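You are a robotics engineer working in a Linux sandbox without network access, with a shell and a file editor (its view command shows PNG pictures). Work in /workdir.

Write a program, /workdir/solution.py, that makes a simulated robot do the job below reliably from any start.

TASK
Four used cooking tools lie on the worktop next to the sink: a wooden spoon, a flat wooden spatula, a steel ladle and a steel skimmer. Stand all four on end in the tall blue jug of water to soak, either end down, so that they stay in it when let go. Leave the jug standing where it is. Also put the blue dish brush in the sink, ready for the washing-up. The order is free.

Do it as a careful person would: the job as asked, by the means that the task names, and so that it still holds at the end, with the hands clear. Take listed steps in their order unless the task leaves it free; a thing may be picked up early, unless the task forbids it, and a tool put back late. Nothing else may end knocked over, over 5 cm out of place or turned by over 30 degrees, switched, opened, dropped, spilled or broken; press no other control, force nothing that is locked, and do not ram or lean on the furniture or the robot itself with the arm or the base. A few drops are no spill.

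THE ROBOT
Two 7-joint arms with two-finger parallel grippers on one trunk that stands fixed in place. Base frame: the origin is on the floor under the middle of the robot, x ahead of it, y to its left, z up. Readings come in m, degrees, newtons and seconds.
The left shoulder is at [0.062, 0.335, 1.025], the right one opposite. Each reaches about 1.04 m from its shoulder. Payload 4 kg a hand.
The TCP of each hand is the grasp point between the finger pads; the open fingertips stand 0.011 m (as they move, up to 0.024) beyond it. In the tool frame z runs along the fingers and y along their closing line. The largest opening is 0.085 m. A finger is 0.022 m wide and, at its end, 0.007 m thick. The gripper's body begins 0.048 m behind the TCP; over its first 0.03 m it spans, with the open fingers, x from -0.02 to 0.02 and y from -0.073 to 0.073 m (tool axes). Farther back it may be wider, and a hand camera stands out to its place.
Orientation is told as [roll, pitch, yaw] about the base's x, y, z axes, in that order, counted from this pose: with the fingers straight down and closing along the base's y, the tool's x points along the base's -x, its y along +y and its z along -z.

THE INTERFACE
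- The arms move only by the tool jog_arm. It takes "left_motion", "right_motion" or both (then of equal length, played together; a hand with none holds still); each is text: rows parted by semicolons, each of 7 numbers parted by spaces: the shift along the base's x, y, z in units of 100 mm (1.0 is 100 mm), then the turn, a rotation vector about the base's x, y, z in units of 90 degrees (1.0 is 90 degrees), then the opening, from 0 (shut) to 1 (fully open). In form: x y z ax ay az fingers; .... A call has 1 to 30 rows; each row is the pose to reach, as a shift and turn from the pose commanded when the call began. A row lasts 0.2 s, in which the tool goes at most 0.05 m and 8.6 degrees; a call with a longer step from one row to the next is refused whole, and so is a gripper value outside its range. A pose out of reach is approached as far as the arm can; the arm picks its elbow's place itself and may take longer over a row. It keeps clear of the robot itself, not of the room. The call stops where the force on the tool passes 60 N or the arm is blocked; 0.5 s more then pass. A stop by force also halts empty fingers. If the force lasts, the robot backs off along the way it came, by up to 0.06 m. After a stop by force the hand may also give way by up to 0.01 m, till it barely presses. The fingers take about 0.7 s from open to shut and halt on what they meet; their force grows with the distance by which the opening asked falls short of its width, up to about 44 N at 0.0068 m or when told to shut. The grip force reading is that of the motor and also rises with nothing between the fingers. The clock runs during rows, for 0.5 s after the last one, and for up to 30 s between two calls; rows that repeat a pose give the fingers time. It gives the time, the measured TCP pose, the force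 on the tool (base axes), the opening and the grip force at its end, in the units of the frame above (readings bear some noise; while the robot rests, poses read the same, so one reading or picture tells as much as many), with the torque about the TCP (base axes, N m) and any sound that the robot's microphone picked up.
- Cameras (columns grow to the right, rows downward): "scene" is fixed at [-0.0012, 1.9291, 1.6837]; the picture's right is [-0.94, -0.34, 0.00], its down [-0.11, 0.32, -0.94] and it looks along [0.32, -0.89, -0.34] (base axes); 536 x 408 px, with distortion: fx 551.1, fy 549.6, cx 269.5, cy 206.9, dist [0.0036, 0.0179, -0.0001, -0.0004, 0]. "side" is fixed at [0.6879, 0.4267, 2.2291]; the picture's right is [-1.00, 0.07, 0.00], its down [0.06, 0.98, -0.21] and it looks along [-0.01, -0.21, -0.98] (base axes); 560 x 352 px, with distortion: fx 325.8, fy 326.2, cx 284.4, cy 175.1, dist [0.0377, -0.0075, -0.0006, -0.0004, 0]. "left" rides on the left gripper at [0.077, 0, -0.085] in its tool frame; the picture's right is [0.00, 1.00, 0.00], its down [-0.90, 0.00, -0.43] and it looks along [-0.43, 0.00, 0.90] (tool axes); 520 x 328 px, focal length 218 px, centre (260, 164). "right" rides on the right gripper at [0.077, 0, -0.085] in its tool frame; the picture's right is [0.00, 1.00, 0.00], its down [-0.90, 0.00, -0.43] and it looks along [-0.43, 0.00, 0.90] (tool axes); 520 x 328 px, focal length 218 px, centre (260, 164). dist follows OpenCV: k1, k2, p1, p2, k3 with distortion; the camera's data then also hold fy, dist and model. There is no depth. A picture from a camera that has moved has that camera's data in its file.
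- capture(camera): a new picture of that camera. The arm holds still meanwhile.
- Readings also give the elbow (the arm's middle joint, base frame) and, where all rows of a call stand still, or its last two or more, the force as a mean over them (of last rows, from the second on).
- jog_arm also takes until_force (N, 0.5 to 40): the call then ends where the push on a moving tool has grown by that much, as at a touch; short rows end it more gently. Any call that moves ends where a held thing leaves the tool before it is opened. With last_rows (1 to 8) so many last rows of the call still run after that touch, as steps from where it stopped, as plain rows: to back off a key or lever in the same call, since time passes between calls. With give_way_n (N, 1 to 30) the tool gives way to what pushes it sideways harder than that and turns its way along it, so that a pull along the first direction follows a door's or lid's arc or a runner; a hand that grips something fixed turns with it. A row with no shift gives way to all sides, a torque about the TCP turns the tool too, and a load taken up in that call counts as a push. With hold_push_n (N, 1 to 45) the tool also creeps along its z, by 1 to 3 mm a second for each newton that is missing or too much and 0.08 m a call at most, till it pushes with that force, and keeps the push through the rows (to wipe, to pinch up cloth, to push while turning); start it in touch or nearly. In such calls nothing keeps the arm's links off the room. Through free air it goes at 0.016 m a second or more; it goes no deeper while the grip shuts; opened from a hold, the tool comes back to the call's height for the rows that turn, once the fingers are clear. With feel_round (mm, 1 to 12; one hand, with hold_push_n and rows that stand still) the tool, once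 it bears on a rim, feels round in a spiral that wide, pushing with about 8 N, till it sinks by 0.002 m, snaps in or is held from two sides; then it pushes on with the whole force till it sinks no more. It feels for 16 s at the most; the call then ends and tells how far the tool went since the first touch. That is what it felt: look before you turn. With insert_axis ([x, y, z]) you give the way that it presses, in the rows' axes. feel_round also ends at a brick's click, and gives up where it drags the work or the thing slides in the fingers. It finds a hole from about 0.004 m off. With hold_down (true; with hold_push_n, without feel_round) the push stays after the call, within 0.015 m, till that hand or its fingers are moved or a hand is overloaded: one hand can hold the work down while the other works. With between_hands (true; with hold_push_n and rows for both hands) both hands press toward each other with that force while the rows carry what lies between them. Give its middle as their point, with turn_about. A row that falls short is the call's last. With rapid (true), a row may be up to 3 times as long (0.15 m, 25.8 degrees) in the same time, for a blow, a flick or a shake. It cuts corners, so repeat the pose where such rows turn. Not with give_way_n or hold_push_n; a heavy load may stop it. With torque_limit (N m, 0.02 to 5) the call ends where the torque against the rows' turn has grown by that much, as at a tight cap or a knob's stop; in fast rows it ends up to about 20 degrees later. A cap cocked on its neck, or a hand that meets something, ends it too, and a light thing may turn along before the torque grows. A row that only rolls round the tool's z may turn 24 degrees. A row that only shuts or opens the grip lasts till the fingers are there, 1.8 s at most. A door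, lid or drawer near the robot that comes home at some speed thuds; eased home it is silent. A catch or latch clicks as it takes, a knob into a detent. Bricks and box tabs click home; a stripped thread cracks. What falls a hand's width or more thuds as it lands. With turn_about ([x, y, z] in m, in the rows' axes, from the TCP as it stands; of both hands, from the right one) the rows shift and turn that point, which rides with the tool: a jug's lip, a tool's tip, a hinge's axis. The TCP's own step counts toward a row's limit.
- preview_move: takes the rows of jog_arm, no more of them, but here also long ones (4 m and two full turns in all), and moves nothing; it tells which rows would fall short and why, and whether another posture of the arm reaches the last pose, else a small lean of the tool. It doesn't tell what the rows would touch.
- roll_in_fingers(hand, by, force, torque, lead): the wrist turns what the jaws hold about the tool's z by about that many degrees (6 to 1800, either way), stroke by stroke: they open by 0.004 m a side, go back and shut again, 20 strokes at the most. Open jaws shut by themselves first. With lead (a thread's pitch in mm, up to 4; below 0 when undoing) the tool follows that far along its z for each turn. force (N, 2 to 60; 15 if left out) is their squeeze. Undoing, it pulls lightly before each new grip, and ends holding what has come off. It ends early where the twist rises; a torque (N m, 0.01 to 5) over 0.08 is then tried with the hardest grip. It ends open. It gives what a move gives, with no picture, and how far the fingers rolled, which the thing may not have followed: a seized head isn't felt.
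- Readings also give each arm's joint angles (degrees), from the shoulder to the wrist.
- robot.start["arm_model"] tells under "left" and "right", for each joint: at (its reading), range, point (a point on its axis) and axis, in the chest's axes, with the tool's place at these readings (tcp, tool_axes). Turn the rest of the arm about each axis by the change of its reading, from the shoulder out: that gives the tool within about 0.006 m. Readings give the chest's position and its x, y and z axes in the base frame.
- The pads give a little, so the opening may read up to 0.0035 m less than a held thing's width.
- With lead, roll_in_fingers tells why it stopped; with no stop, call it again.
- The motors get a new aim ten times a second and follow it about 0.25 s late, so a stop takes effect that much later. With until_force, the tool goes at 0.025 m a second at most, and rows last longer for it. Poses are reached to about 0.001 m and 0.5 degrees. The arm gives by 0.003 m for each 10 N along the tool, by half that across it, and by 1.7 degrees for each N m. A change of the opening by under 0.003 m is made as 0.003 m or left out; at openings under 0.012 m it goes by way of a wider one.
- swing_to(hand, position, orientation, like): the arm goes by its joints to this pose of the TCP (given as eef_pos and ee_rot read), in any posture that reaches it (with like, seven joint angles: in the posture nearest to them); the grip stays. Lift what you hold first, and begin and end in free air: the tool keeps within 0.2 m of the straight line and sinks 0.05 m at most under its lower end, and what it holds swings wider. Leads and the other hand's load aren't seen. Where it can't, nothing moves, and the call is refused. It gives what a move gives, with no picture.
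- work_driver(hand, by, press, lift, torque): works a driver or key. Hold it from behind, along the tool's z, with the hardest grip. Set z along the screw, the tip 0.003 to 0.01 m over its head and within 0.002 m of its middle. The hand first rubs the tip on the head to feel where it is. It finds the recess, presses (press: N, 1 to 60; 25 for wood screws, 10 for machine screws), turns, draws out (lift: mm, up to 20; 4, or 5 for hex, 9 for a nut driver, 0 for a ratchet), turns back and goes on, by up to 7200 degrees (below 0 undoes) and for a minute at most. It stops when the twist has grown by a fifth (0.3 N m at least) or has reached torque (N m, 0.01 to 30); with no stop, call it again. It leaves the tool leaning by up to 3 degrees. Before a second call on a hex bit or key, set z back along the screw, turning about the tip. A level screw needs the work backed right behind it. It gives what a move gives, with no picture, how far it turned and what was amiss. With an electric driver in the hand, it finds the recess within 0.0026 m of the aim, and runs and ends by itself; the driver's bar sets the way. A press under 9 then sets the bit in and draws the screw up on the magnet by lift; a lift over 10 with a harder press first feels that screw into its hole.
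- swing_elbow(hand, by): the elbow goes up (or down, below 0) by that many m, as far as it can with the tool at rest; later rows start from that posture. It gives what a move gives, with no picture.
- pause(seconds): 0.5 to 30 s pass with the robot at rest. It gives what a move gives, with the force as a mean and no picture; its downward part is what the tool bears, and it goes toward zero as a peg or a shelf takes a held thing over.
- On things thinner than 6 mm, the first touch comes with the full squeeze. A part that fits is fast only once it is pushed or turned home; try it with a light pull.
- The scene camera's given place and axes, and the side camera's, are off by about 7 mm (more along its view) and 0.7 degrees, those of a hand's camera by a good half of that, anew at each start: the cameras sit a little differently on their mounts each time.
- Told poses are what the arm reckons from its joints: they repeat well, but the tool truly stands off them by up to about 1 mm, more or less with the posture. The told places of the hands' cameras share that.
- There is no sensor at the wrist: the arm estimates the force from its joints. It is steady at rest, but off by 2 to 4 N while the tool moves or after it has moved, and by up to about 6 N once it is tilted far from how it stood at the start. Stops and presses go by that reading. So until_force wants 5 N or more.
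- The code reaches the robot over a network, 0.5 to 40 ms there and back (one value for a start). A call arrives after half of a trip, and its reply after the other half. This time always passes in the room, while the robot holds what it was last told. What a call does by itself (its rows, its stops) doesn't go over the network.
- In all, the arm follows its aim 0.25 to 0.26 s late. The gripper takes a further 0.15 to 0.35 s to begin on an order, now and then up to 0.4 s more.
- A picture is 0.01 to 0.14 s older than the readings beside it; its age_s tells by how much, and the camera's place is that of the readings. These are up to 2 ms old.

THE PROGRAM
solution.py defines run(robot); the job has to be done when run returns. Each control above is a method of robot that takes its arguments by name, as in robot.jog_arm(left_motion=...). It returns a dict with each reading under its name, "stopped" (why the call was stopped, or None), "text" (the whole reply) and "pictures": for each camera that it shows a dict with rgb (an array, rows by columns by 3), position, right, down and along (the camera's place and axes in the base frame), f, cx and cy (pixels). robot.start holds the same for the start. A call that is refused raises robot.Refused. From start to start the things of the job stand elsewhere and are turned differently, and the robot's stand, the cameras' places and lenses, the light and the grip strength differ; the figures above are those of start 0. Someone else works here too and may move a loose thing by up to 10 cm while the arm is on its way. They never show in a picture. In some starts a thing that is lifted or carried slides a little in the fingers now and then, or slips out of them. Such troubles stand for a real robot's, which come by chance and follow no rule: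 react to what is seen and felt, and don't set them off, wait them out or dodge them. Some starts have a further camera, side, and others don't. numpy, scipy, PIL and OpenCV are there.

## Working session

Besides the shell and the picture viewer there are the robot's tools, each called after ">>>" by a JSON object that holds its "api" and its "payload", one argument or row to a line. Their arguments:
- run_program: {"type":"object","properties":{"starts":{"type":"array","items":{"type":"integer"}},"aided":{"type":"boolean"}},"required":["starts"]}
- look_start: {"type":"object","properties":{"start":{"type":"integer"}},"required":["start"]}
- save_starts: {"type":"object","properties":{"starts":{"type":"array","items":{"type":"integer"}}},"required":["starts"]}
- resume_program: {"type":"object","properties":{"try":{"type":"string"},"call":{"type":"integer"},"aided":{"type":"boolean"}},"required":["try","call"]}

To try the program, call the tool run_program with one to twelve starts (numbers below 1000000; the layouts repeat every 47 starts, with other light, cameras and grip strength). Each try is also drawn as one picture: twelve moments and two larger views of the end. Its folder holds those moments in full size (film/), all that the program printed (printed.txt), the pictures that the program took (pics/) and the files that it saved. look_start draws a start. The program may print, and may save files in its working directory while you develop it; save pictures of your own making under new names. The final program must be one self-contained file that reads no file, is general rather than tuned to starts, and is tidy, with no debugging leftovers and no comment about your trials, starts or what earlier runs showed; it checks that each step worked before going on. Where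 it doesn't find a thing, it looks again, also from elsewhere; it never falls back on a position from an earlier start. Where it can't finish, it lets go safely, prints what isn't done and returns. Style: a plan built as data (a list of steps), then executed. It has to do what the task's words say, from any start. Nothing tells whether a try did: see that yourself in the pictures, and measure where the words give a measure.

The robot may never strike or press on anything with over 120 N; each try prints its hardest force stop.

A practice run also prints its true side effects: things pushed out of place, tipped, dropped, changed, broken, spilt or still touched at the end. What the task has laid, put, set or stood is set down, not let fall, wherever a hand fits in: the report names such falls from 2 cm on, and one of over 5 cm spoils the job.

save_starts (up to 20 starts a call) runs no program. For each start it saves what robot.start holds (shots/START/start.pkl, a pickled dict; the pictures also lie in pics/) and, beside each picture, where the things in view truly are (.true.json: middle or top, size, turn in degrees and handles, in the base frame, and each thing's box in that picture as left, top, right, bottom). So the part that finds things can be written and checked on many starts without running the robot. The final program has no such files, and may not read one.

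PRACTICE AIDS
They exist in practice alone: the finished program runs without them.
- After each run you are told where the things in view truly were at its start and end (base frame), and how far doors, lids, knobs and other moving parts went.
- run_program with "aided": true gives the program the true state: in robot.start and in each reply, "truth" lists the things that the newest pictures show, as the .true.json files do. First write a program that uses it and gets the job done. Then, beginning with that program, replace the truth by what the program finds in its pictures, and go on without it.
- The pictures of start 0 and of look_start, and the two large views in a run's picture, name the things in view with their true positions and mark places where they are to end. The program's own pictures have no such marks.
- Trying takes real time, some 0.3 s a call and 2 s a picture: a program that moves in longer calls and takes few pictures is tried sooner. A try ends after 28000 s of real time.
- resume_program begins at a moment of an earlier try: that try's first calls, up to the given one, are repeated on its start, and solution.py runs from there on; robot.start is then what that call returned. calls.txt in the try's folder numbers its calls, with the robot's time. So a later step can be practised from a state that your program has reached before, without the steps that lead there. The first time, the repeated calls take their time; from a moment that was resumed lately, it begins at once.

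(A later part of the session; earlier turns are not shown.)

```bash
cd /workdir && diff -r /tmp/src_run027 src
```

```text
diff -r /tmp/src_run027/b_shapes.py src/b_shapes.py
5a6
> RIGHTING = {138: 100, 102: 45}    # the brush's roll on its back and on its side, and how far to turn it back to
84a86,90
>     def heel(self, degrees):
>         """How its frame moves as it rolls over on the table."""
>         tail, head = self.balls[[0, -1], :3]
>         return frame(tail, turn(unit(head - tail), degrees)) @ frame(-tail)
> 
97a104,119
> 
> @dataclass(frozen=True)
> class Capsized:
>     """The brush on its side or back, in the frame that it would have on its bristles."""
>     heel: float
>     material = "blue"
> 
>     def outline(self, eye):
>         s, rolled = np.linspace(0.012, 0.24, 39), BRUSH.heel(self.heel)
>         spine, sideways = carry(rolled, BRUSH.spine(s)), unit(np.cross(eye - 0.02 * UP, EX))
>         _, broad, thin = sideways @ rolled[:3, :3]
>         across = np.outer(np.hypot(broad * np.interp(s, BRUSH.STATIONS, BRUSH.HALF_WIDTHS), thin * TH), sideways)
>         right, left = (s < 0.2) | (self.heel > 0), (s < 0.2) | (self.heel < 0)    # bristles hide one side of the head
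>         lines = [(spine - across)[right], (spine + across)[left][::-1], arc(spine[0], 0.01, 0.007, 90, 270)]
>         return np.vstack([pieces(line, 0.02) for line in lines])
> TH=0.006
diff -r /tmp/src_run027/d_world.py src/d_world.py
37a38,48
> def levelled(thing, pose):
>     """The pose of a thing that lies squarely on the worktop, at the place and bearing of this pose."""
>     return frame([*pose[:2, 3], WORKTOP + thing.rest], turn(UP, bearing(pose[:3, 0])))
> 
> 
> def heeling(pose):
>     """How far a lying thing is rolled over, and to which side."""
>     roll = np.degrees(np.arctan2(pose[2, 1], pose[2, 2]))
>     return min([0, *RIGHTING], key=lambda heel: abs(heel - abs(roll))) * int(np.sign(roll))
> 
> 
diff -r /tmp/src_run027/e_plan.py src/e_plan.py
28c28
<     slack = 0.026 if thing is BRUSH else 0.02
---
>     slack = 0.012 if heeling(place) else 0.026 if thing is BRUSH else 0.02
387,388c387,388
<     def relay_place(self, grasp):
<         """A place where this grasp can lay the thing down handily for the final move, or None."""
---
>     def relay_place(self, grasp, rolled):
>         """A pose in which this grasp can lay the thing down, rolled like this, handily for the final move; or None."""
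390c390
<         held = grasp.pose @ grasp.hold
---
>         held = levelled(thing, grasp.pose @ grasp.hold)
396,397c396,397
<             move = frame(spot, turn(UP, yaw)) @ frame(-middle)
<             pose, place = move @ grasp.pose, move @ held
---
>             place = frame(spot, turn(UP, yaw)) @ frame(-middle) @ held
>             pose = place @ rolled @ np.linalg.inv(grasp.hold)
411c411
<                     return place
---
>                     return place @ rolled
417,427c417,436
<     def next_move(self, thing):
<         """A grasp, and the place at which to lay the thing down again if it cannot yet go to its goal."""
<         grasp = self.final_move(thing, self.world.lying[thing], 5.0 if thing is BRUSH else 1.5)
<         if grasp is not None:
<             return grasp, None
<         for grasp in self.relay_grasps(thing):
<             place = self.relay_place(grasp)
<             if place is not None:
<                 return grasp, place
<         raise NoWay("there is no way to take the %s" % thing.name)
< 
---
>     def relay(self, thing, rolled):
>         """A grasp and a place for laying the thing down again, or None."""
>         moves = ((grasp, self.relay_place(grasp, rolled)) for grasp in self.relay_grasps(thing))
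>         return next((move for move in moves if move[1] is not None), None)
> 
>     def next_move(self, thing, righting):
>         """A grasp, and the place at which to lay the thing down again if it cannot yet go to its goal.
> 
>         With righting, a capsized brush is first turned part of the way back, to roll on toward its bristles."""
>         place = self.world.lying[thing]
>         heel, move = heeling(place), None
>         if righting and heel:
>             on_edge = shifted(BRUSH.heel(0.57 * heel), 0.005 * UP)
>             move = self.relay(thing, on_edge) or self.relay(thing, BRUSH.heel(heel))
>         if move is None:
>             grasp = self.final_move(thing, place, 9.0 if heel else 5.0 if thing is BRUSH else 1.5)
>             move = self.relay(thing, BRUSH.heel(heel)) if grasp is None else (grasp, None)
>         if move is None:
>             raise NoWay("there is no way to take the %s" % thing.name)
>         return move
diff -r /tmp/src_run027/g_fit.py src/g_fit.py
118c118
<     guesses = [world.lying[thing]] if thing in world.lying else []
---
>     guesses = [levelled(thing, world.lying[thing])] if thing in world.lying else []
125,126c125,136
<     part, blur = (0.75, 2) if thing is BRUSH else (0.5, 1)    # the brush may have rolled onto its back
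<     return pose if clearness(views, thing, pose, 0.5, part, blur) > PLAIN[thing.material] else None
---
>     if clearness(views, thing, pose) > PLAIN[thing.material]:
>         return pose
>     return find_capsized(views, pose) if thing is BRUSH else None
> 
> 
> def find_capsized(views, line):
>     """The pose of a brush that lies on its side or back, either way round, about along this line; or None."""
>     ends = line, line @ frame(BRUSH.length * EX, turn(UP, 180))
>     fits = [(*fit_level(views, shape, end, (0.025, 0.008), 3, blurs=(4, 3, 2, 2, 1, 1)), shape)
>             for end in ends for shape in (Capsized(CAPSIZED), Capsized(-CAPSIZED))]
>     pose, _, shape = max(fits, key=lambda result: result[1])
>     return pose @ BRUSH.heel(shape.heel) if clearness(views, shape, pose, blur=2) > PLAIN[shape.material] else None
131,132c141,143
<     views, expected = [view.without(world.cover(thing))], world.lying[thing]
<     pose, _ = fit_level(views, thing, expected, (0.012, 0.004), 1.5, blurs=(3, 3, 2, 2, 2))
---
>     views, heel = [view.without(world.cover(thing))], heeling(world.lying[thing])
>     shape, expected = Capsized(heel) if heel else thing, world.lying[thing] @ BRUSH.heel(-heel)
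>     pose, _ = fit_level(views, shape, expected, (0.012, 0.004), 1.5, blurs=(3, 3, 2, 2, 2))
134c145
<     return shift < 0.008 and clearness(views, thing, pose, 0.15, blur=3) > 0.27
---
>     return shift < 0.008 and clearness(views, shape, pose, 0.15, blur=3) > 0.27
diff -r /tmp/src_run027/h_job.py src/h_job.py
86c86
<         self.handled = set()
---
>         self.lifts = dict.fromkeys(THINGS, 0)
306c306
<         self.handled.add(thing)
---
>         self.lifts[thing] += 1
332c332
<         self.world.lying[thing] = frame([*place[:2, 3], WORKTOP + thing.rest], turn(UP, bearing(place[:3, 0])))
---
>         self.world.lying[thing] = levelled(thing, place)
409c409
<         if thing not in self.handled and world.is_pinned(thing):
---
>         if not self.lifts[thing] and world.is_pinned(thing):
413c413
<         grasp, _ = self.planner.next_move(thing)
---
>         grasp, _ = self.planner.next_move(thing, False)
418c418
<         grasp, spot = self.planner.next_move(thing)
---
>         grasp, spot = self.planner.next_move(thing, self.lifts[thing] < 6)
```

```bash
cd /workdir && cat src/c_arm.py src/d_world.py
```

```text
# ---------------------------------------------------------------- the arms

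CAMERA_PLACE = np.array([0.077, 0.0, -0.085])
CAMERA_AXES = np.array([[0.0, -0.902, -0.431], [1.0, 0.0, 0.0], [0.0, -0.431, 0.902]])


def fingertip_reach(opening):
    """How far the fingertips stand beyond the TCP."""
    return 0.0245 - 0.057 * (1 - np.sqrt(1 - ((opening / 2 - 0.005) / 0.057) ** 2))


def euler_zyz(m, sign):
    return (np.arctan2(sign * m[..., 1, 2], sign * m[..., 0, 2]),
            sign * np.arccos(np.clip(m[..., 2, 2], -1, 1)),
            np.arctan2(sign * m[..., 2, 1], -sign * m[..., 2, 0]))


class Arm:
    """One arm: its kinematics, its newest readings and its plain motions."""

    UPPER, FORE, HAND = 0.4208, 0.3143, 0.3095
    STRETCH = 0.729
    SWIVELS = np.radians(np.arange(-80.0, 81.0, 10.0)) + 1e-3

    def __init__(self, robot, side):
        self.robot, self.side = robot, side
        model = robot.start["arm_model"][side]
        chest = frame(robot.start["chest position"], np.transpose(robot.start["chest axes"]))
        self.model_joints = np.array(model["at"])
        self.limits = np.array(model["range"])
        self.joint_points = carry(chest, np.array(model["point"]))
        self.joint_axes = unit(np.array(model["axis"]) @ chest[:3, :3].T)
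        self.model_tcp = chest @ frame(model["tcp"], np.transpose(model["tool_axes"]))
        self.shoulder = np.append(self.joint_points[0, :2], self.joint_points[1, 2])
        mirror = np.sign(self.joint_axes[0, 2])
        self.signs = np.array([mirror, 1, -mirror, 1, -mirror, 1, -mirror])
        self.opening = 0.085
        self.mount = np.eye(4)     # how the hand's camera is off its told place
        self.read(robot.start)

    def read(self, reply):
        angles = Rotation.from_euler("xyz", reply[self.side + "_ee_rot"], degrees=True)
        self.pose = frame(reply[self.side + "_eef_pos"], angles.as_matrix() @ FINGERS_DOWN)
        self.joints = np.array(reply[self.side + "_joint angles"])
        self.width = reply[self.side + "_gripper_width"]
        return reply["stopped"]

    def forward(self, joints):
        """Elbow places and TCP poses for rows of joint angles."""
        pose = np.tile(np.eye(4), (len(joints), 1, 1))
        for i, (point, axis) in enumerate(zip(self.joint_points, self.joint_axes)):
            if i == 3:
                elbow = carry(pose, point)
            step = np.tile(np.eye(4), (len(joints), 1, 1))
            step[:, :3, :3] = turn(axis, joints[:, i] - self.model_joints[i])
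            step[:, :3, 3] = point - step[:, :3, :3] @ point
            pose = pose @ step
        return elbow, pose @ self.model_tcp

    def extension(self, pose):
        """Distance from the shoulder to the wrist at this TCP pose."""
        return np.linalg.norm(pose[..., :3, 3] - self.HAND * pose[..., :3, 2] - self.shoulder, axis=-1)

    def postures(self, pose):
        """Joint angles that reach a pose with the elbow up, the easiest first, and their strain."""
        if not 0.27 < self.extension(pose) < self.STRETCH:
            return np.zeros((0, 7)), np.zeros(0)
        reach = pose[:3, 3] - self.HAND * pose[:3, 2] - self.shoulder
        d, along = np.linalg.norm(reach), unit(reach)
        rise = unit(UP - along * along[2])
        run = (d * d + self.UPPER ** 2 - self.FORE ** 2) / (2 * d)
        elbow = run * along + np.sqrt(self.UPPER ** 2 - run ** 2) * (
            np.outer(np.cos(self.SWIVELS), rise) + np.outer(np.sin(self.SWIVELS), np.cross(along, rise)))
        upper, fore = unit(elbow), unit(reach - elbow)
        hinge = unit(np.cross(upper, fore))
        at_shoulder = np.stack([np.cross(hinge, upper), hinge, upper], -1)
        at_wrist = np.stack([np.cross(hinge, fore), hinge, fore], 1) @ pose[:3, :3] @ np.diag([-1.0, -1.0, 1.0])
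        bend = np.arccos(np.sum(upper * fore, -1))
        joints = np.degrees(np.vstack([np.stack([*euler_zyz(at_shoulder, a), bend, *euler_zyz(at_wrist, b)], -1)
                                       for a in (1, -1) for b in (1, -1)])) * self.signs
        room = np.minimum(joints - self.limits[:, 0], self.limits[:, 1] - joints)
        strain = (np.tile(self.SWIVELS, 4) ** 2 + ((joints[:, [0, 2, 4]] / 120) ** 2).sum(1)
                  + (np.clip(1 - np.c_[room, np.abs(joints[:, 5])] / 25, 0, None) ** 2).sum(1))
        order = [i for i in np.argsort(strain) if room[i].min() > 4]
        return joints[order], strain[order]

    def stages(self, start, goal):
        """Postures that cut a straight joint move into swings that are short and do not sag."""
        for n in range(1, 8):
            heights = self.forward(np.linspace(start, goal, 6 * n + 1))[1][:, 2, 3]
            sag = max(min(heights[k], heights[k + 6]) - heights[k:k + 7].min() for k in range(0, 6 * n, 6))
            if np.abs(goal - start).max() / n < 100 and sag < 0.03:
                break
        return list(np.linspace(start, goal, n + 1)[1:])

    def rows(self, poses):
        return "; ".join(" ".join("%.4f" % v for v in (*shift * 10, *spin / (np.pi / 2), self.opening / 0.085))
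                         for shift, spin in (difference(self.pose, pose) for pose in poses))

    def glide(self, waypoints, step=0.025, step_degrees=5.0, **options):
        """Go through the waypoints in straight lines; gives the reason for a stop, or None."""
        poses = []
        for waypoint in waypoints:
            poses += between(poses[-1] if poses else self.pose, waypoint, step, step_degrees)
        for first in range(0, len(poses), 30):
            batch = poses[first:first + 30]
            if first and np.linalg.norm(batch[0][:3, 3] - self.pose[:3, 3]) > step + 0.015:
                return "fell short"
            stopped = self.read(self.robot.jog_arm(**{self.side + "_motion": self.rows(batch)}, **options))
            if stopped:
                return stopped
        return None

    def can_glide(self, waypoints):
        """Whether the arm can go through the waypoints from its present posture."""
        reply = self.robot.preview_move(**{self.side + "_motion": self.rows(waypoints)})
        return "every row is in reach" in reply["text"]

    def set_fingers(self, opening):
        self.opening = opening
        self.read(self.robot.jog_arm(**{self.side + "_motion": self.rows([self.pose] * 3)}))

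    def swing(self, pose, joints):
        m = pose[:3, :3] @ FINGERS_DOWN
        yaw = np.degrees(np.arctan2(m[1, 0], m[0, 0]))
        m = turn(UP, -yaw) @ m
        angles = [np.degrees(np.arctan2(-m[1, 2], m[1, 1])), np.degrees(np.arctan2(-m[2, 0], m[0, 0])), yaw]
        return self.read(self.robot.swing_to(hand=self.side, position=pose[:3, 3].tolist(),
                                             orientation=[float(a) for a in angles], like=joints.tolist()))


# ---------------------------------------------------------------- what is where, and what is in the way

NOTHING = np.zeros((0, 4))


def finger_balls(opening):
    tip = fingertip_reach(opening)
    return np.array([[x, side * (opening / 2 + 0.004), tip - back, 0.005]
                     for side in (1, -1) for x in (0.006, -0.006) for back in (0.005, 0.017, 0.029)])


def hand_balls(opening):
    tip = fingertip_reach(opening)
    links = [[0, side * y, z, r] for side in (1, -1)
             for y, z, r in ((opening / 2 + 0.011, tip - 0.05, 0.016), (0.022 + 0.42 * opening, -0.047, 0.019),
                             (0.042 + 0.13 * opening, -0.072, 0.02), (0, -0.06, 0.021))]
    cameras = [[0.082, 0.01, -0.103, 0.02], [0.082, -0.01, -0.103, 0.02], [0.055, 0, -0.12, 0.015],
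               [0.055, 0.025, -0.16, 0.026], [0.055, -0.025, -0.16, 0.026]]
    return np.vstack([links, cameras, [0, 0, -0.095, 0.034], beads([0, 0, -0.13], [0, 0, -0.31], 0.046)])


def link_balls(arm, elbows, poses):
    """Balls round the upper arm and the forearm, for each of a stack of postures."""
    wrists = poses[:, :3, 3] - arm.HAND * poses[:, :3, 2]
    t = np.linspace(0, 1, 6)[None, :, None]
    centres = np.concatenate([arm.shoulder + (0.3 + 0.7 * t) * (elbows - arm.shoulder)[:, None],
                              elbows[:, None] + t * (wrists - elbows)[:, None]], 1)
    return np.concatenate([centres, np.full((*centres.shape[:2], 1), 0.06)], -1)


def ride(poses, balls):
    """Balls that ride on each of a stack of poses."""
    radii = np.broadcast_to(balls[:, 3:], (len(poses), len(balls), 1))
    return np.concatenate([carry(poses, balls[:, :3]), radii], -1)


def levelled(thing, pose):
    """The pose of a thing that lies squarely on the worktop, at the place and bearing of this pose."""
    return frame([*pose[:2, 3], WORKTOP + thing.rest], turn(UP, bearing(pose[:3, 0])))


def heeling(pose):
    """How far a lying thing is rolled over, and to which side."""
    roll = np.degrees(np.arctan2(pose[2, 1], pose[2, 2]))
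    return min([0, *RIGHTING], key=lambda heel: abs(heel - abs(roll))) * int(np.sign(roll))


def gap_to_boxes(points, radii, boxes):
    out = np.maximum(boxes[:, 0] - points[..., None, :], points[..., None, :] - boxes[:, 1])
    distance = np.linalg.norm(np.maximum(out, 0), axis=-1) + np.minimum(out.max(-1), 0)
    return (distance.min(-1) - radii).min(-1)


def gap_to_balls(balls, others):
    if not len(others):
        return np.full(len(balls), 1.0)
    points = balls[..., :3]
    square = (points ** 2).sum(-1)[..., None] + (others[:, :3] ** 2).sum(-1) - 2 * points @ others[:, :3].T
    return (np.sqrt(np.maximum(square, 0)) - others[:, 3] - balls[..., 3:]).min((-1, -2))


class World:
    """The places of the room and its things. Gaps are told for stacks of balls, one value for each stack row."""

    def __init__(self):
        self.kitchen = None
        self.jug = None
        self.lying = {}
        self.soaking = {}
        self.clutter = NOTHING

    @contextlib.contextmanager
    def lacking(self, thing):
        """For a while, the world as it will be once this thing is picked up."""
        pose = self.lying.pop(thing)
        try:
            yield
        finally:
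            self.lying[thing] = pose

    def spot(self, x, y, z=WORKTOP):
        return carry(self.kitchen, np.array([x, y, z]))

    def local(self, points):
        return carry(np.linalg.inv(self.kitchen), points)

    def furniture_gap(self, balls):
        if self.kitchen is None:
            return gap_to_boxes(balls[..., :3], balls[..., 3], UNEXPLORED)
        return gap_to_boxes(self.local(balls[..., :3]), balls[..., 3], FURNITURE)

    def jug_gap(self, balls):
        if self.jug is None:
            return np.full(len(balls), 1.0)
        offset = balls[..., :3] - self.jug[:3, 3]
        section = np.stack([np.hypot(offset[..., 0], offset[..., 1]), offset[..., 2]], -1)
        wall = gap_to_boxes(section, balls[..., 3], np.array([[[JUG_INNER, 0], [JUG_OUTER, JUG_RIM]]]))
        return np.minimum(wall, gap_to_balls(balls, carry_balls(self.jug, JUG_FITTINGS)))

    def balls_of(self, places, but=None):
        return np.vstack([NOTHING] + [carry_balls(pose, thing.balls) for thing, pose in places.items() if thing != but])

    def cover(self, but):
        """Balls that fill the jug and all the things but one."""
        jug = NOTHING if self.jug is None else carry_balls(self.jug, JUG_BALLS)
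        return np.vstack([jug, self.balls_of(self.lying, but), self.balls_of(self.soaking, but)])

    def soaking_gap(self, balls):
        return gap_to_balls(balls, self.balls_of(self.soaking))

    def lying_gap(self, balls, but=None):
        return gap_to_balls(balls, np.vstack([self.clutter, self.balls_of(self.lying, but)]))

    def loose_gap(self, balls, but=None):
        return np.minimum.reduce([self.jug_gap(balls), self.soaking_gap(balls), self.lying_gap(balls, but)])

    def gap(self, balls, but=None):
        return np.minimum(self.furniture_gap(balls), self.loose_gap(balls, but))

    def is_pinned(self, tool):
        """Whether the loop of another tool lies on this one's head."""
        loops = [carry(np.linalg.inv(self.lying[tool]) @ pose, LOOP / 2 * EX)
                 for other, pose in self.lying.items() if other not in (tool, BRUSH)]
        return tool is not BRUSH and any(abs(y) < tool.half_width(s) for s, y, _ in loops)

    def over_worktop(self, points, margin):
        """Whether points lie over the bare worktop beside the sink, by this margin."""
        x, y = np.moveaxis(self.local(points), -1, 0)[:2]
        return (x > FRONT_EDGE + margin) & (x < WALL - margin) & (y > END_EDGE + margin) & (y < -0.27 - margin)
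```

```bash
cd /workdir && cat src/e_plan.py
```

```text
# ---------------------------------------------------------------- planning

LIFT = 0.045    # how high a thing is lifted straight off the worktop


@dataclass
class Grasp:
    arm: Arm
    thing: object
    pose: np.ndarray      # the TCP as the fingers shut
    hold: np.ndarray      # the thing in the hand's frame
    opening: float
    floor_gap: float      # the lowest fingertip corner over the worktop
    way: tuple            # station, flip, pitch, roll, skew
    cost: float
    onward: tuple = ()    # TCP poses that are to follow the lift


def make_grasp(arm, thing, place, way):
    """The grasp at a station along the handle, with the hand pitched along it, rolled about it and skewed across it."""
    station, flip, pitch, roll, skew = way
    line = unit(place[:3, 0] * [1, 1, 0])
    x = turn(UP, skew) @ line * flip
    axes = np.c_[x, np.cross(x, UP), -UP] @ turn(EX, roll) @ turn(EY, pitch)
    contact = carry(place, thing.spine(station))
    width = thing.handle_width
    slack = 0.012 if heeling(place) else 0.026 if thing is BRUSH else 0.02
    opening = min(0.085, (width + 0.022 * abs(np.sin(np.radians(skew)))) / np.cos(np.radians(skew)) + slack)
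    shut = fingertip_reach(width)
    droop = max(0.011 * abs(axes[2, 0]) + (w / 2 + 0.007) * abs(axes[2, 1]) + (shut - fingertip_reach(w)) * axes[2, 2]
                for w in np.linspace(width, opening, 4))
    room = contact[2] - WORKTOP - droop
    bite = min(0.022 if thing is BRUSH else 0.008, (room - 0.0008) / -axes[2, 2])
    pose = frame(contact + axes[:, 2] * (bite - shut), axes)
    aligned = frame(contact) @ frame([0, 0, 0], turn(UP, skew)) @ frame(-contact) @ place
    if thing is BRUSH:
        cost = ((station - BRUSH.BALANCE) / 0.05) ** 2 + (pitch / 35) ** 2 + (roll / 20) ** 2 + (skew / 15) ** 2
        cost += 4 * (1 - bite / 0.022) ** 2 + 200 * (bite < 0.002)
    else:
        play = np.clip((contact[2] - WORKTOP - 0.001) / 0.003, 0.3, 2.5)
        cost = abs(station - thing.neck + 0.017) / 0.05
        cost += (pitch / 8 / max(play, 0.7)) ** 2 + (roll / 4 / play) ** 2 + (skew / 12) ** 2
    cost += 0.2 * (flip < 0)
    return Grasp(arm, thing, pose, np.linalg.inv(pose) @ aligned, opening, room + bite * axes[2, 2], way, cost)


def back_off(pose, distance):
    return shifted(pose, -distance * pose[:3, 2])


def lifted(arm, pose, height):
    """A pose higher up: first along the pads, and drawn toward the shoulder as far as the arm's length demands."""
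    inward, closing = unit((arm.shoulder - pose[:3, 3]) * [1, 1, 0]), pose[:3, 1]
    slant = -closing[2] * closing * [1, 1, 0] / max(1 - closing[2] ** 2, 0.4)
    for pull in np.arange(0.0, 0.2, 0.005):
        result = shifted(pose, height * UP + min(height, 0.025) * slant + pull * inward)
        if arm.extension(result) < min(arm.STRETCH - 0.003, max(arm.extension(pose), 0.715)):
            break
    return result


def upright(hold, yaw):
    """The axes of a held tool that stands on its loop while the fingers point along this bearing."""
    back = heading(yaw) * np.sign(hold[2, 2])
    return np.c_[UP, np.cross(back, UP), back]


class Planner:
    """Chooses grasps, places and ways that the arms reach and that keep clear of the room."""

    def __init__(self, world, arms):
        self.world, self.arms = world, arms
        self.random = np.random.default_rng(0)

    def postures(self, arm, poses):
        """Joint angles for each of the poses that lead on smoothly from where the arm stands, or None."""
        stages, cost, last = [], np.zeros(1), arm.joints[None]
        for pose in poses:
            options, strain = arm.postures(pose)
            if not len(options):
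                return None
            steps = np.abs(last[:, None] - options)
            total = cost[:, None] + ((steps / (70 if stages else 130)) ** 2).sum(-1)
            if stages:
                total += 1e3 * (steps.max(-1) > 80)
            stages.append((options, total.argmin(0)))
            cost, last = total.min(0) + strain / np.sqrt(len(poses)), options
        for pick in [i for i in np.argsort(cost) if cost[i] < 1e3][:6]:
            chain = []
            for options, before in stages[::-1]:
                chain.insert(0, options[pick])
                pick = before[pick]
            if self.world.gap(link_balls(arm, *arm.forward(np.array(chain)))).min() > 0.03:
                return np.array(chain)
        return None

    def reaches(self, arm, poses):
        return self.postures(arm, poses) is not None

    def hand_gap(self, poses, opening, but=None):
        """The least gap of the hand; its fingertips may come down to the furniture."""
        poses = np.array(poses)
        return min(self.world.gap(ride(poses, hand_balls(opening)), but).min(),
                   self.world.loose_gap(ride(poses, finger_balls(opening)), but).min() + 0.004)

    def grasp_is_free(self, grasp):
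        arm, pose = grasp.arm, grasp.pose
        if arm.extension(pose) > arm.STRETCH - 0.005:
            return False
        poses = [lifted(arm, pose, 0.05), lifted(arm, pose, 0.025), pose]
        if self.hand_gap(poses, grasp.opening, grasp.thing) < 0.006:
            return False
        own = carry_balls(pose @ grasp.hold, grasp.thing.balls)
        if gap_to_balls(ride(pose[None], hand_balls(grasp.opening)), own)[0] < 0.003:
            return False
        if grasp.way[4] and not self.may_swivel(grasp):
            return False
        return self.reaches(arm, poses)

    def may_swivel(self, grasp):
        """Whether the thing has room to turn into line as the fingers shut on it askew."""
        sweep = between(self.world.lying[grasp.thing], grasp.pose @ grasp.hold, 1.0, 8.0)
        balls = ride(np.array([shifted(pose, 0.02 * UP) for pose in sweep]), grasp.thing.balls)
        return self.world.gap(balls, grasp.thing).min() > 0.003

    def nearest_arm(self, point):
        return min(self.arms, key=lambda arm: np.linalg.norm(arm.shoulder - point))

    def finishers(self, thing):
        """The arms that may take a thing to its goal."""
        return self.arms if thing is BRUSH else [self.nearest_arm(self.world.jug[:3, 3])]

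    def grasps(self, arms, thing, place, ways, limit):
        """The free grasps among the ways, the soundest first."""
        options = [make_grasp(arm, thing, place, way) for way in ways for arm in arms]
        options = [g for g in options if g.cost < limit and g.arm.extension(g.pose) < g.arm.STRETCH]
        for grasp in options:
            grasp.cost += 30 * max(0.0, grasp.arm.extension(grasp.pose) - 0.7)
        return (g for g in sorted(options, key=lambda g: g.cost) if self.grasp_is_free(g))

    # -- ways through the air

    def robot_gap(self, arm, balls):
        """Gaps from the trunk and from the other arm."""
        other = next(a for a in self.arms if a is not arm)
        limbs = np.vstack([link_balls(other, *other.forward(other.joints[None]))[0],
                           carry_balls(other.pose, hand_balls(other.width)),
                           beads(other.shoulder, other.shoulder - 0.28 * UP, 0.06)])
        return np.minimum(gap_to_boxes(balls[..., :3], balls[..., 3], TRUNK), gap_to_balls(balls, limbs))

    def body_gap(self, arm, joints, load):
        """Gaps of the arm, its hand and its load from everything, for rows of joint angles."""
        elbows, poses = arm.forward(joints)
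        riders = ride(poses, np.vstack([hand_balls(arm.width), finger_balls(arm.width)[::3], load]))
        balls = np.concatenate([riders, link_balls(arm, elbows, poses)], 1)
        column = beads(arm.shoulder + 0.05 * UP, arm.shoulder - 0.28 * UP, 0.06)
        return np.minimum.reduce([self.world.gap(balls), self.robot_gap(arm, balls), gap_to_balls(riders, column)])

    def is_clear(self, arm, corners, load):
        """Whether straight joint moves between these postures keep clear of everything, and carry a load steadily."""
        path = np.vstack([np.linspace(a, b, int(np.abs(b - a).max() / 4) + 2) for a, b in zip(corners, corners[1:])])
        ends = path[[0, -1]]
        if len(load):
            poses = arm.forward(path)[1]
            up = poses[:, 2, :3]
            sway = np.linalg.norm(up[:, None] - up[[0, -1]], axis=-1).sum(1) - np.linalg.norm(up[-1] - up[0])
            if sway.max() > 0.45 or not self.over_furniture(poses[:, :3, 3]):
                return False
        from_ends = np.abs(path[:, None] - ends).max(-1)
        near_ends = (self.body_gap(arm, ends, load) - 0.004 + 0.0005 * from_ends).min(1)
        wanted = np.minimum(0.02 if len(load) else 0.035, near_ends)
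        return all((self.body_gap(arm, path[k::4], load) > wanted[k::4]).all() for k in range(min(4, len(path))))

    def route(self, arm, goal, load):
        """Postures between which straight joint moves lead clear of everything to the goal, or None."""
        start = arm.joints
        if self.is_clear(arm, [start, goal], load):
            return [goal]
        spreads = np.repeat([0.1, 0.2, 0.4, 0.6, 1.0], 50)
        for spread, detour in itertools.product(spreads, (self.shifted_vias, self.bent_vias)):
            vias = detour(arm, goal, np.sort(self.random.uniform(0, 1, self.random.integers(1, 4))), spread)
            if self.is_clear(arm, [start, *vias, goal], load):
                return [*vias, goal]
        return None

    def bent_vias(self, arm, goal, shares, spread):
        """Postures at these shares of the way to the goal, with the joints bent aside at random."""
        bend = 40 * spread * (self.random.normal(size=7) * [0.6, 0.6, 0.4, 0.8, 0.5, 1, 0.5] - np.eye(7)[1])
        vias = arm.joints + np.outer(shares, goal - arm.joints) + bend
        return np.clip(vias, arm.limits[:, 0] + 12, arm.limits[:, 1] - 5)

    def shifted_vias(self, arm, goal, shares, spread):
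        """Postures at these shares of the way to the goal, with the hand kept steady and drawn up and in at random."""
        vias = arm.joints + np.outer(shares, goal - arm.joints)
        ups = arm.forward(np.array([arm.joints, goal]))[1][:, 2, :3]
        pull, rise, aside = 0.12 * spread * (self.random.normal(size=3) + [1.5, 0.7, 0])
        for via, pose, share in zip(vias, arm.forward(vias)[1], shares):
            inward = unit((arm.shoulder - pose[:3, 3]) * [1, 1, 0])
            steadying = Rotation.from_rotvec(np.cross(ups[0] + share * (ups[1] - ups[0]), pose[2, :3])).as_matrix()
            place = pose[:3, 3] + pull * inward + rise * UP + aside * np.cross(UP, inward)
            options, _ = arm.postures(frame(place, pose[:3, :3] @ steadying))
            via[:] = min(options, key=lambda option: np.linalg.norm(option - via), default=via)
        return vias

    def is_roomy(self, arm, poses, load):
        """Whether straight moves through these TCP poses keep the shut hand and its load clear of everything."""
        path = np.array([poses[0]] + [p for a, b in zip(poses, poses[1:]) for p in between(a, b, 0.02, 6.0)])
        balls = ride(path, np.vstack([hand_balls(0.012), load]))
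        gaps = self.world.gap(balls)
        return gaps.min() > min(0.02, gaps[0] - 0.003) and arm.extension(path).min() > 0.3

    def over_furniture(self, points):
        """Whether a load on this path stays over the worktop or the sink, as far as its ends do."""
        x, y = self.world.local(points).T[:2]
        inside = np.minimum(x - FRONT_EDGE, y - END_EDGE)
        return inside.min() > min(0.05, inside[0] - 0.02, inside[-1] - 0.02)

    def vantage(self, arm, target, distance, axes):
        """A pose near these axes from which the empty hand's camera sees the target, or None."""
        sideways = unit(np.cross(target - arm.shoulder, UP))
        sight = unit(CAMERA_AXES @ [0.0, -0.15, 1.0])
        for tilt, farther in itertools.product((0, 10, -10, 20, 30, 40, 50), (0.0, 0.05, 0.1)):
            leaning = turn(sideways, tilt) @ axes
            pose = frame(target - leaning @ (CAMERA_PLACE + (distance + farther) * sight), leaning)
            joints = self.postures(arm, [pose])
            if joints is not None and self.body_gap(arm, joints, NOTHING)[0] > 0.03:
                return pose
        return None

    # -- into the jug

    def raising(self, arm, tool, start, hold):
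        """TCP poses that swing a lifted tool upright over the worktop, with the jug in the camera's view; or None."""
        world, load, jug = self.world, carry_balls(hold, tool.balls), self.world.jug[:3, 3]
        options = []
        xs, ys = np.arange(-0.18, 0.13, 0.04), np.arange(-0.88, -0.35, 0.04)
        for x, y, askew in itertools.product(xs, ys, range(-40, 41, 10)):
            spot = world.spot(x, y, WORKTOP + 0.04)
            yaw = bearing(spot - arm.shoulder) + askew
            pose = frame(spot, upright(hold, yaw)) @ np.linalg.inv(hold)
            aside = abs(wrap(bearing(jug - carry(pose, CAMERA_PLACE)) - yaw))
            distance = np.linalg.norm((jug - spot)[:2])
            if distance > 0.17 and 0.33 < arm.extension(pose) < 0.7:
                swing = wrap(yaw - bearing((start @ hold)[:3, 0]))
                cost = 4 * np.linalg.norm((spot - start[:3, 3])[:2]) + (askew / 60) ** 2 + (swing / 150) ** 2
                cost += 2 * abs(distance - 0.27) + min(((aside - 36) / 7) ** 2, 3) + 8 * max(0.0, -0.1 - x, -0.8 - y)
                options.append((cost, swing, pose))
        for _, swing, stand in sorted(options, key=lambda option: option[0])[:60:2]:
            tilting = difference(start, frame(stand[:3, 3], turn(UP, -swing) @ stand[:3, :3]))[1]
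            for clearance in (0.04, 0.07):
                poses = [start]
                for share in np.linspace(0, 1, 7)[1:]:
                    axes = turn(UP, share * swing) @ Rotation.from_rotvec(share * tilting).as_matrix() @ start[:3, :3]
                    pose = frame(start[:3, 3] + share * (stand - start)[:3, 3], axes)
                    poses.append(shifted(pose, (WORKTOP + clearance - carry(pose, load[:, :3])[:, 2].min()) * UP))
                if self.is_roomy(arm, poses, load) and self.reaches(arm, poses[::2]):
                    return poses[1:]
        return None

    def insertion(self, arm, tool, hold, blocked=(), quick=False):
        """TCP poses that bring a tool to the jug, lower it in loop first and lean it on the rim; or None."""
        floor = self.world.jug[:3, 3] + JUG_FLOOR * UP
        away = bearing(floor - arm.shoulder)
        taken = [bearing(pose[:3, 0]) for pose in self.world.soaking.values()] + 2 * list(blocked)
        from_hand = np.linalg.inv(hold)
        options = []
        sides, approaches = range(-120, 121, 20), range(-45, 46, 15)
        for side, approach, lean, tip_in in itertools.product(sides, approaches, (21, 17, 12, 7), (0, 7, 14)):
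            if abs(side - approach) > 95:
                continue
            toward, forward = heading(away + side), np.cross(heading(away), UP)
            tilts = [turn(forward, tip_in), turn(forward, tip_in), turn(forward, tip_in / 3),
                     turn(np.cross(UP, toward), 3), turn(np.cross(UP, toward), lean)]
            entry = floor - 0.008 * toward + (JUG_RIM + 0.015) * UP
            tips = [entry - 0.12 * heading(away) + 0.01 * UP, entry, floor - 0.02 * toward + 0.09 * UP,
                    floor - 0.028 * toward, floor - 0.028 * toward]
            axes = upright(hold, away + approach)
            poses = np.array([frame(tip, tilt @ axes) @ from_hand for tip, tilt in zip(tips, tilts)])
            stretch = arm.extension(poses).max()
            if stretch < arm.STRETCH - 0.004:
                crowding = sum(max(0.0, 1 - abs(wrap(away + side - other)) / 45) for other in taken)
                head = np.append(floor + 0.07 * toward + 0.265 * UP, tool.head_width / 2)
                crowding += 2 * np.clip(1 - self.world.furniture_gap(head[None]) / 0.03, 0, 2)
                cost = ((abs(side) - 20) / 60) ** 2 + (approach / 60) ** 2 + ((side - approach) / 90) ** 2
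                cost += 3 * crowding + ((21 - lean) / 8) ** 2 + tip_in / 20 + 20 * max(0.0, stretch - 0.71)
                options.append((cost, poses))
        best, least = None, np.inf
        for cost, poses in sorted(options, key=lambda option: option[0]):
            if cost >= least or (quick and best is not None):
                break
            cost += self.insertion_risk(tool, hold, poses)
            if cost < least and self.reaches(arm, poses):
                best, least = poses, cost
        return best

    def way_up(self, arm, goal, load):
        """TCP poses for straight moves that take an upright tool up and round to the goal, or None."""
        shift, spin = difference(arm.pose, goal)
        inward = unit((arm.shoulder - goal[:3, 3]) * [1, 1, 0])
        for share, pull in itertools.product((0.5, 0.2), (0.0, 0.04, 0.08)):
            via = frame(arm.pose[:3, 3] + shift * [share, share, 0.6] + pull * inward,
                        Rotation.from_rotvec(share * spin).as_matrix() @ arm.pose[:3, :3])
            if self.is_roomy(arm, [arm.pose, via, goal], load):
                return [via, goal]
        return None

    def insertion_risk(self, thing, hold, poses):
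        """A cost for passing near the jug, the wall and the tools that already stand in it."""
        world = self.world
        path = np.array([poses[0]] + [p for a, b in zip(poses, poses[1:]) for p in between(a, b, 0.025, 7.0)])
        hand = ride(np.array([*path, back_off(poses[-1], 0.04)]), np.vstack([hand_balls(0.03), finger_balls(0.02)]))
        tool = ride(path @ hold, thing.balls)
        firm = min(world.jug_gap(hand).min() - 0.003, world.jug_gap(tool).min() + 0.003,
                   world.furniture_gap(hand).min() - 0.01, world.furniture_gap(tool[:, 8:]).min() - 0.006)
        if firm < 0:
            return np.inf
        nearness = [max(0.0, 1 - firm / 0.008), max(0.0, 1 - world.soaking_gap(hand).min() / 0.015),
                    max(0.0, 1 - world.soaking_gap(tool[:-2]).min() / 0.008),
                    max(0.0, -world.soaking_gap(tool[-2:]).min() / 0.008)]
        return np.dot([1.0, 2.0, 1.0, 0.5], np.square(nearness))

    # -- into the sink, or onto the worktop

    def sink_placement(self, arm, hold):
        """TCP poses over the sink and on its floor that lay the brush down; None if there are none."""
        options = []
        xs, ys = np.linspace(-0.1, 0.1, 7), np.linspace(-0.13, 0.13, 7)
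        for x, y, yaw, tilt in itertools.product(xs, ys, range(0, 360, 15), (0, 7, -7, 14, -14)):
            ends = np.abs([x, y]) + np.abs(heading(float(yaw))[:2]) * BRUSH.length / 2
            spare = (np.array(SINK_HALF) - 0.045 - ends).min()
            if spare > 0:
                rise = abs(np.sin(np.radians(tilt))) * BRUSH.length / 2
                middle = self.world.kitchen @ frame([x, y, SINK_FLOOR + rise], turn(UP, yaw) @ turn(EY, tilt))
                pose = middle @ frame([-BRUSH.length / 2, 0, 0]) @ np.linalg.inv(hold)
                if arm.extension(pose) < arm.STRETCH - 0.005:
                    askew = wrap(bearing(pose[:3, 0] + pose[:3, 2] * [1, 1, 0]) - bearing(pose[:3, 3] - arm.shoulder))
                    cost = abs(tilt) / 5 + (askew / 120) ** 2 + 2 * y - 10 * min(spare, 0.03)
                    options.append((cost + 30 * max(0.0, arm.extension(pose) - 0.7), pose))
        for _, pose in sorted(options, key=lambda option: option[0]):
            if self.hand_gap([pose], 0.05) < 0.012:
                continue
            poses = [lifted(arm, pose, height) for height in (0.22, 0.15, 0.08, 0.03)] + [pose]
            brush_gap = self.world.gap(ride(np.array(poses[:-1]) @ hold, BRUSH.balls)).min()
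            if min(self.hand_gap(poses[:-1], 0.05), brush_gap) > 0.02 and self.reaches(arm, poses):
                return np.array(poses)
        return None

    def way_on(self, grasp):
        """The first poses after the lift, if the thing can be taken to its goal from this grasp; else None."""
        arm, thing, hold = grasp.arm, grasp.thing, grasp.hold
        if thing is BRUSH:
            return None if self.sink_placement(arm, hold) is None else ()
        if self.insertion(arm, thing, hold, quick=True) is None:
            return None
        with self.world.lacking(thing):
            return self.raising(arm, thing, lifted(arm, grasp.pose, LIFT), hold)

    def final_move(self, thing, place, limit):
        """The soundest grasp from which the thing can go straight to its goal, or None."""
        if thing is BRUSH:
            stations = BRUSH.BALANCE + np.array([0, -0.015, 0.01])
            ways = itertools.product(stations, (1, -1), range(0, 51, 10), range(-24, 25, 8), (0, 15, -15))
        else:
            ways = itertools.product([thing.neck - 0.017], [1], range(-15, 16, 5), range(-12, 13, 4), [0])
        failures = dict.fromkeys(self.arms, 0)
        for grasp in self.grasps(self.finishers(thing), thing, place, ways, limit):
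            if failures[grasp.arm] < 5:
                grasp.onward = self.way_on(grasp)
                if grasp.onward is not None:
                    return grasp
                failures[grasp.arm] += 1
        return None

    def relay_grasps(self, thing):
        """A few free grasps for each arm at each station along the handle, the soundest first."""
        if thing is BRUSH:
            stations, rolls = (0.05, 0.08, 0.11, 0.14, BRUSH.BALANCE), range(-48, 49, 8)
        else:
            stations, rolls = (0.055, 0.1, 0.15, 0.19, thing.neck - 0.017), range(-24, 25, 8)
        found = []
        for arm, station in itertools.product(self.arms, stations):
            ways = itertools.product([station], (1, -1), range(0, 56, 5), rolls, range(-60, 61, 15))
            found += itertools.islice(self.grasps([arm], thing, self.world.lying[thing], ways, 120), 3)
        return sorted(found, key=lambda grasp: grasp.cost)

    def relay_place(self, grasp, rolled):
        """A pose in which this grasp can lay the thing down, rolled like this, handily for the final move; or None."""
        world, thing, arm = self.world, grasp.thing, grasp.arm
        held = levelled(thing, grasp.pose @ grasp.hold)
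        middle = carry(held, thing.spine(thing.length / 2)) * [1, 1, 0]
        options = []
        xs, ys = np.arange(-0.22, 0.2, 0.04), np.arange(-0.9, -0.3, 0.04)
        for x, y, yaw in itertools.product(xs, ys, range(-120, 121, 20)):
            spot = world.spot(x, y, 0)
            place = frame(spot, turn(UP, yaw)) @ frame(-middle) @ held
            pose = place @ rolled @ np.linalg.inv(grasp.hold)
            neck = carry(place, thing.spine(BRUSH.BALANCE if thing is BRUSH else thing.neck))
            distance = min(np.linalg.norm((neck - a.shoulder)[:2]) for a in self.finishers(thing))
            in_reach = arm.extension(pose) < arm.STRETCH - 0.01
            if in_reach and world.over_worktop(carry(place, thing.balls[:, :3]), 0.035).all():
                cost = np.linalg.norm(spot - middle) + abs(yaw) / 300 + 4 * max(0.0, distance - 0.64)
                options.append((cost, pose, place))
        tried = 0
        for _, pose, place in sorted(options, key=lambda option: option[0]):
            balls = carry_balls(place, thing.balls)[None]
            poses = [lifted(arm, pose, 0.05), pose]
            if (world.lying_gap(balls, thing)[0] > 0.025 and world.jug_gap(balls)[0] > 0.05
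                    and self.hand_gap(poses, grasp.opening, thing) > 0.006 and self.reaches(arm, poses)):
                if self.final_move(thing, place, 1.5) is not None:
                    return place @ rolled
                tried += 1
                if tried > 12:
                    break
        return None

    def relay(self, thing, rolled):
        """A grasp and a place for laying the thing down again, or None."""
        moves = ((grasp, self.relay_place(grasp, rolled)) for grasp in self.relay_grasps(thing))
        return next((move for move in moves if move[1] is not None), None)

    def next_move(self, thing, righting):
        """A grasp, and the place at which to lay the thing down again if it cannot yet go to its goal.

        With righting, a capsized brush is first turned part of the way back, to roll on toward its bristles."""
        place = self.world.lying[thing]
        heel, move = heeling(place), None
        if righting and heel:
            on_edge = shifted(BRUSH.heel(0.57 * heel), 0.005 * UP)
            move = self.relay(thing, on_edge) or self.relay(thing, BRUSH.heel(heel))
        if move is None:
            grasp = self.final_move(thing, place, 9.0 if heel else 5.0 if thing is BRUSH else 1.5)
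            move = self.relay(thing, BRUSH.heel(heel)) if grasp is None else (grasp, None)
        if move is None:
            raise NoWay("there is no way to take the %s" % thing.name)
        return move
```

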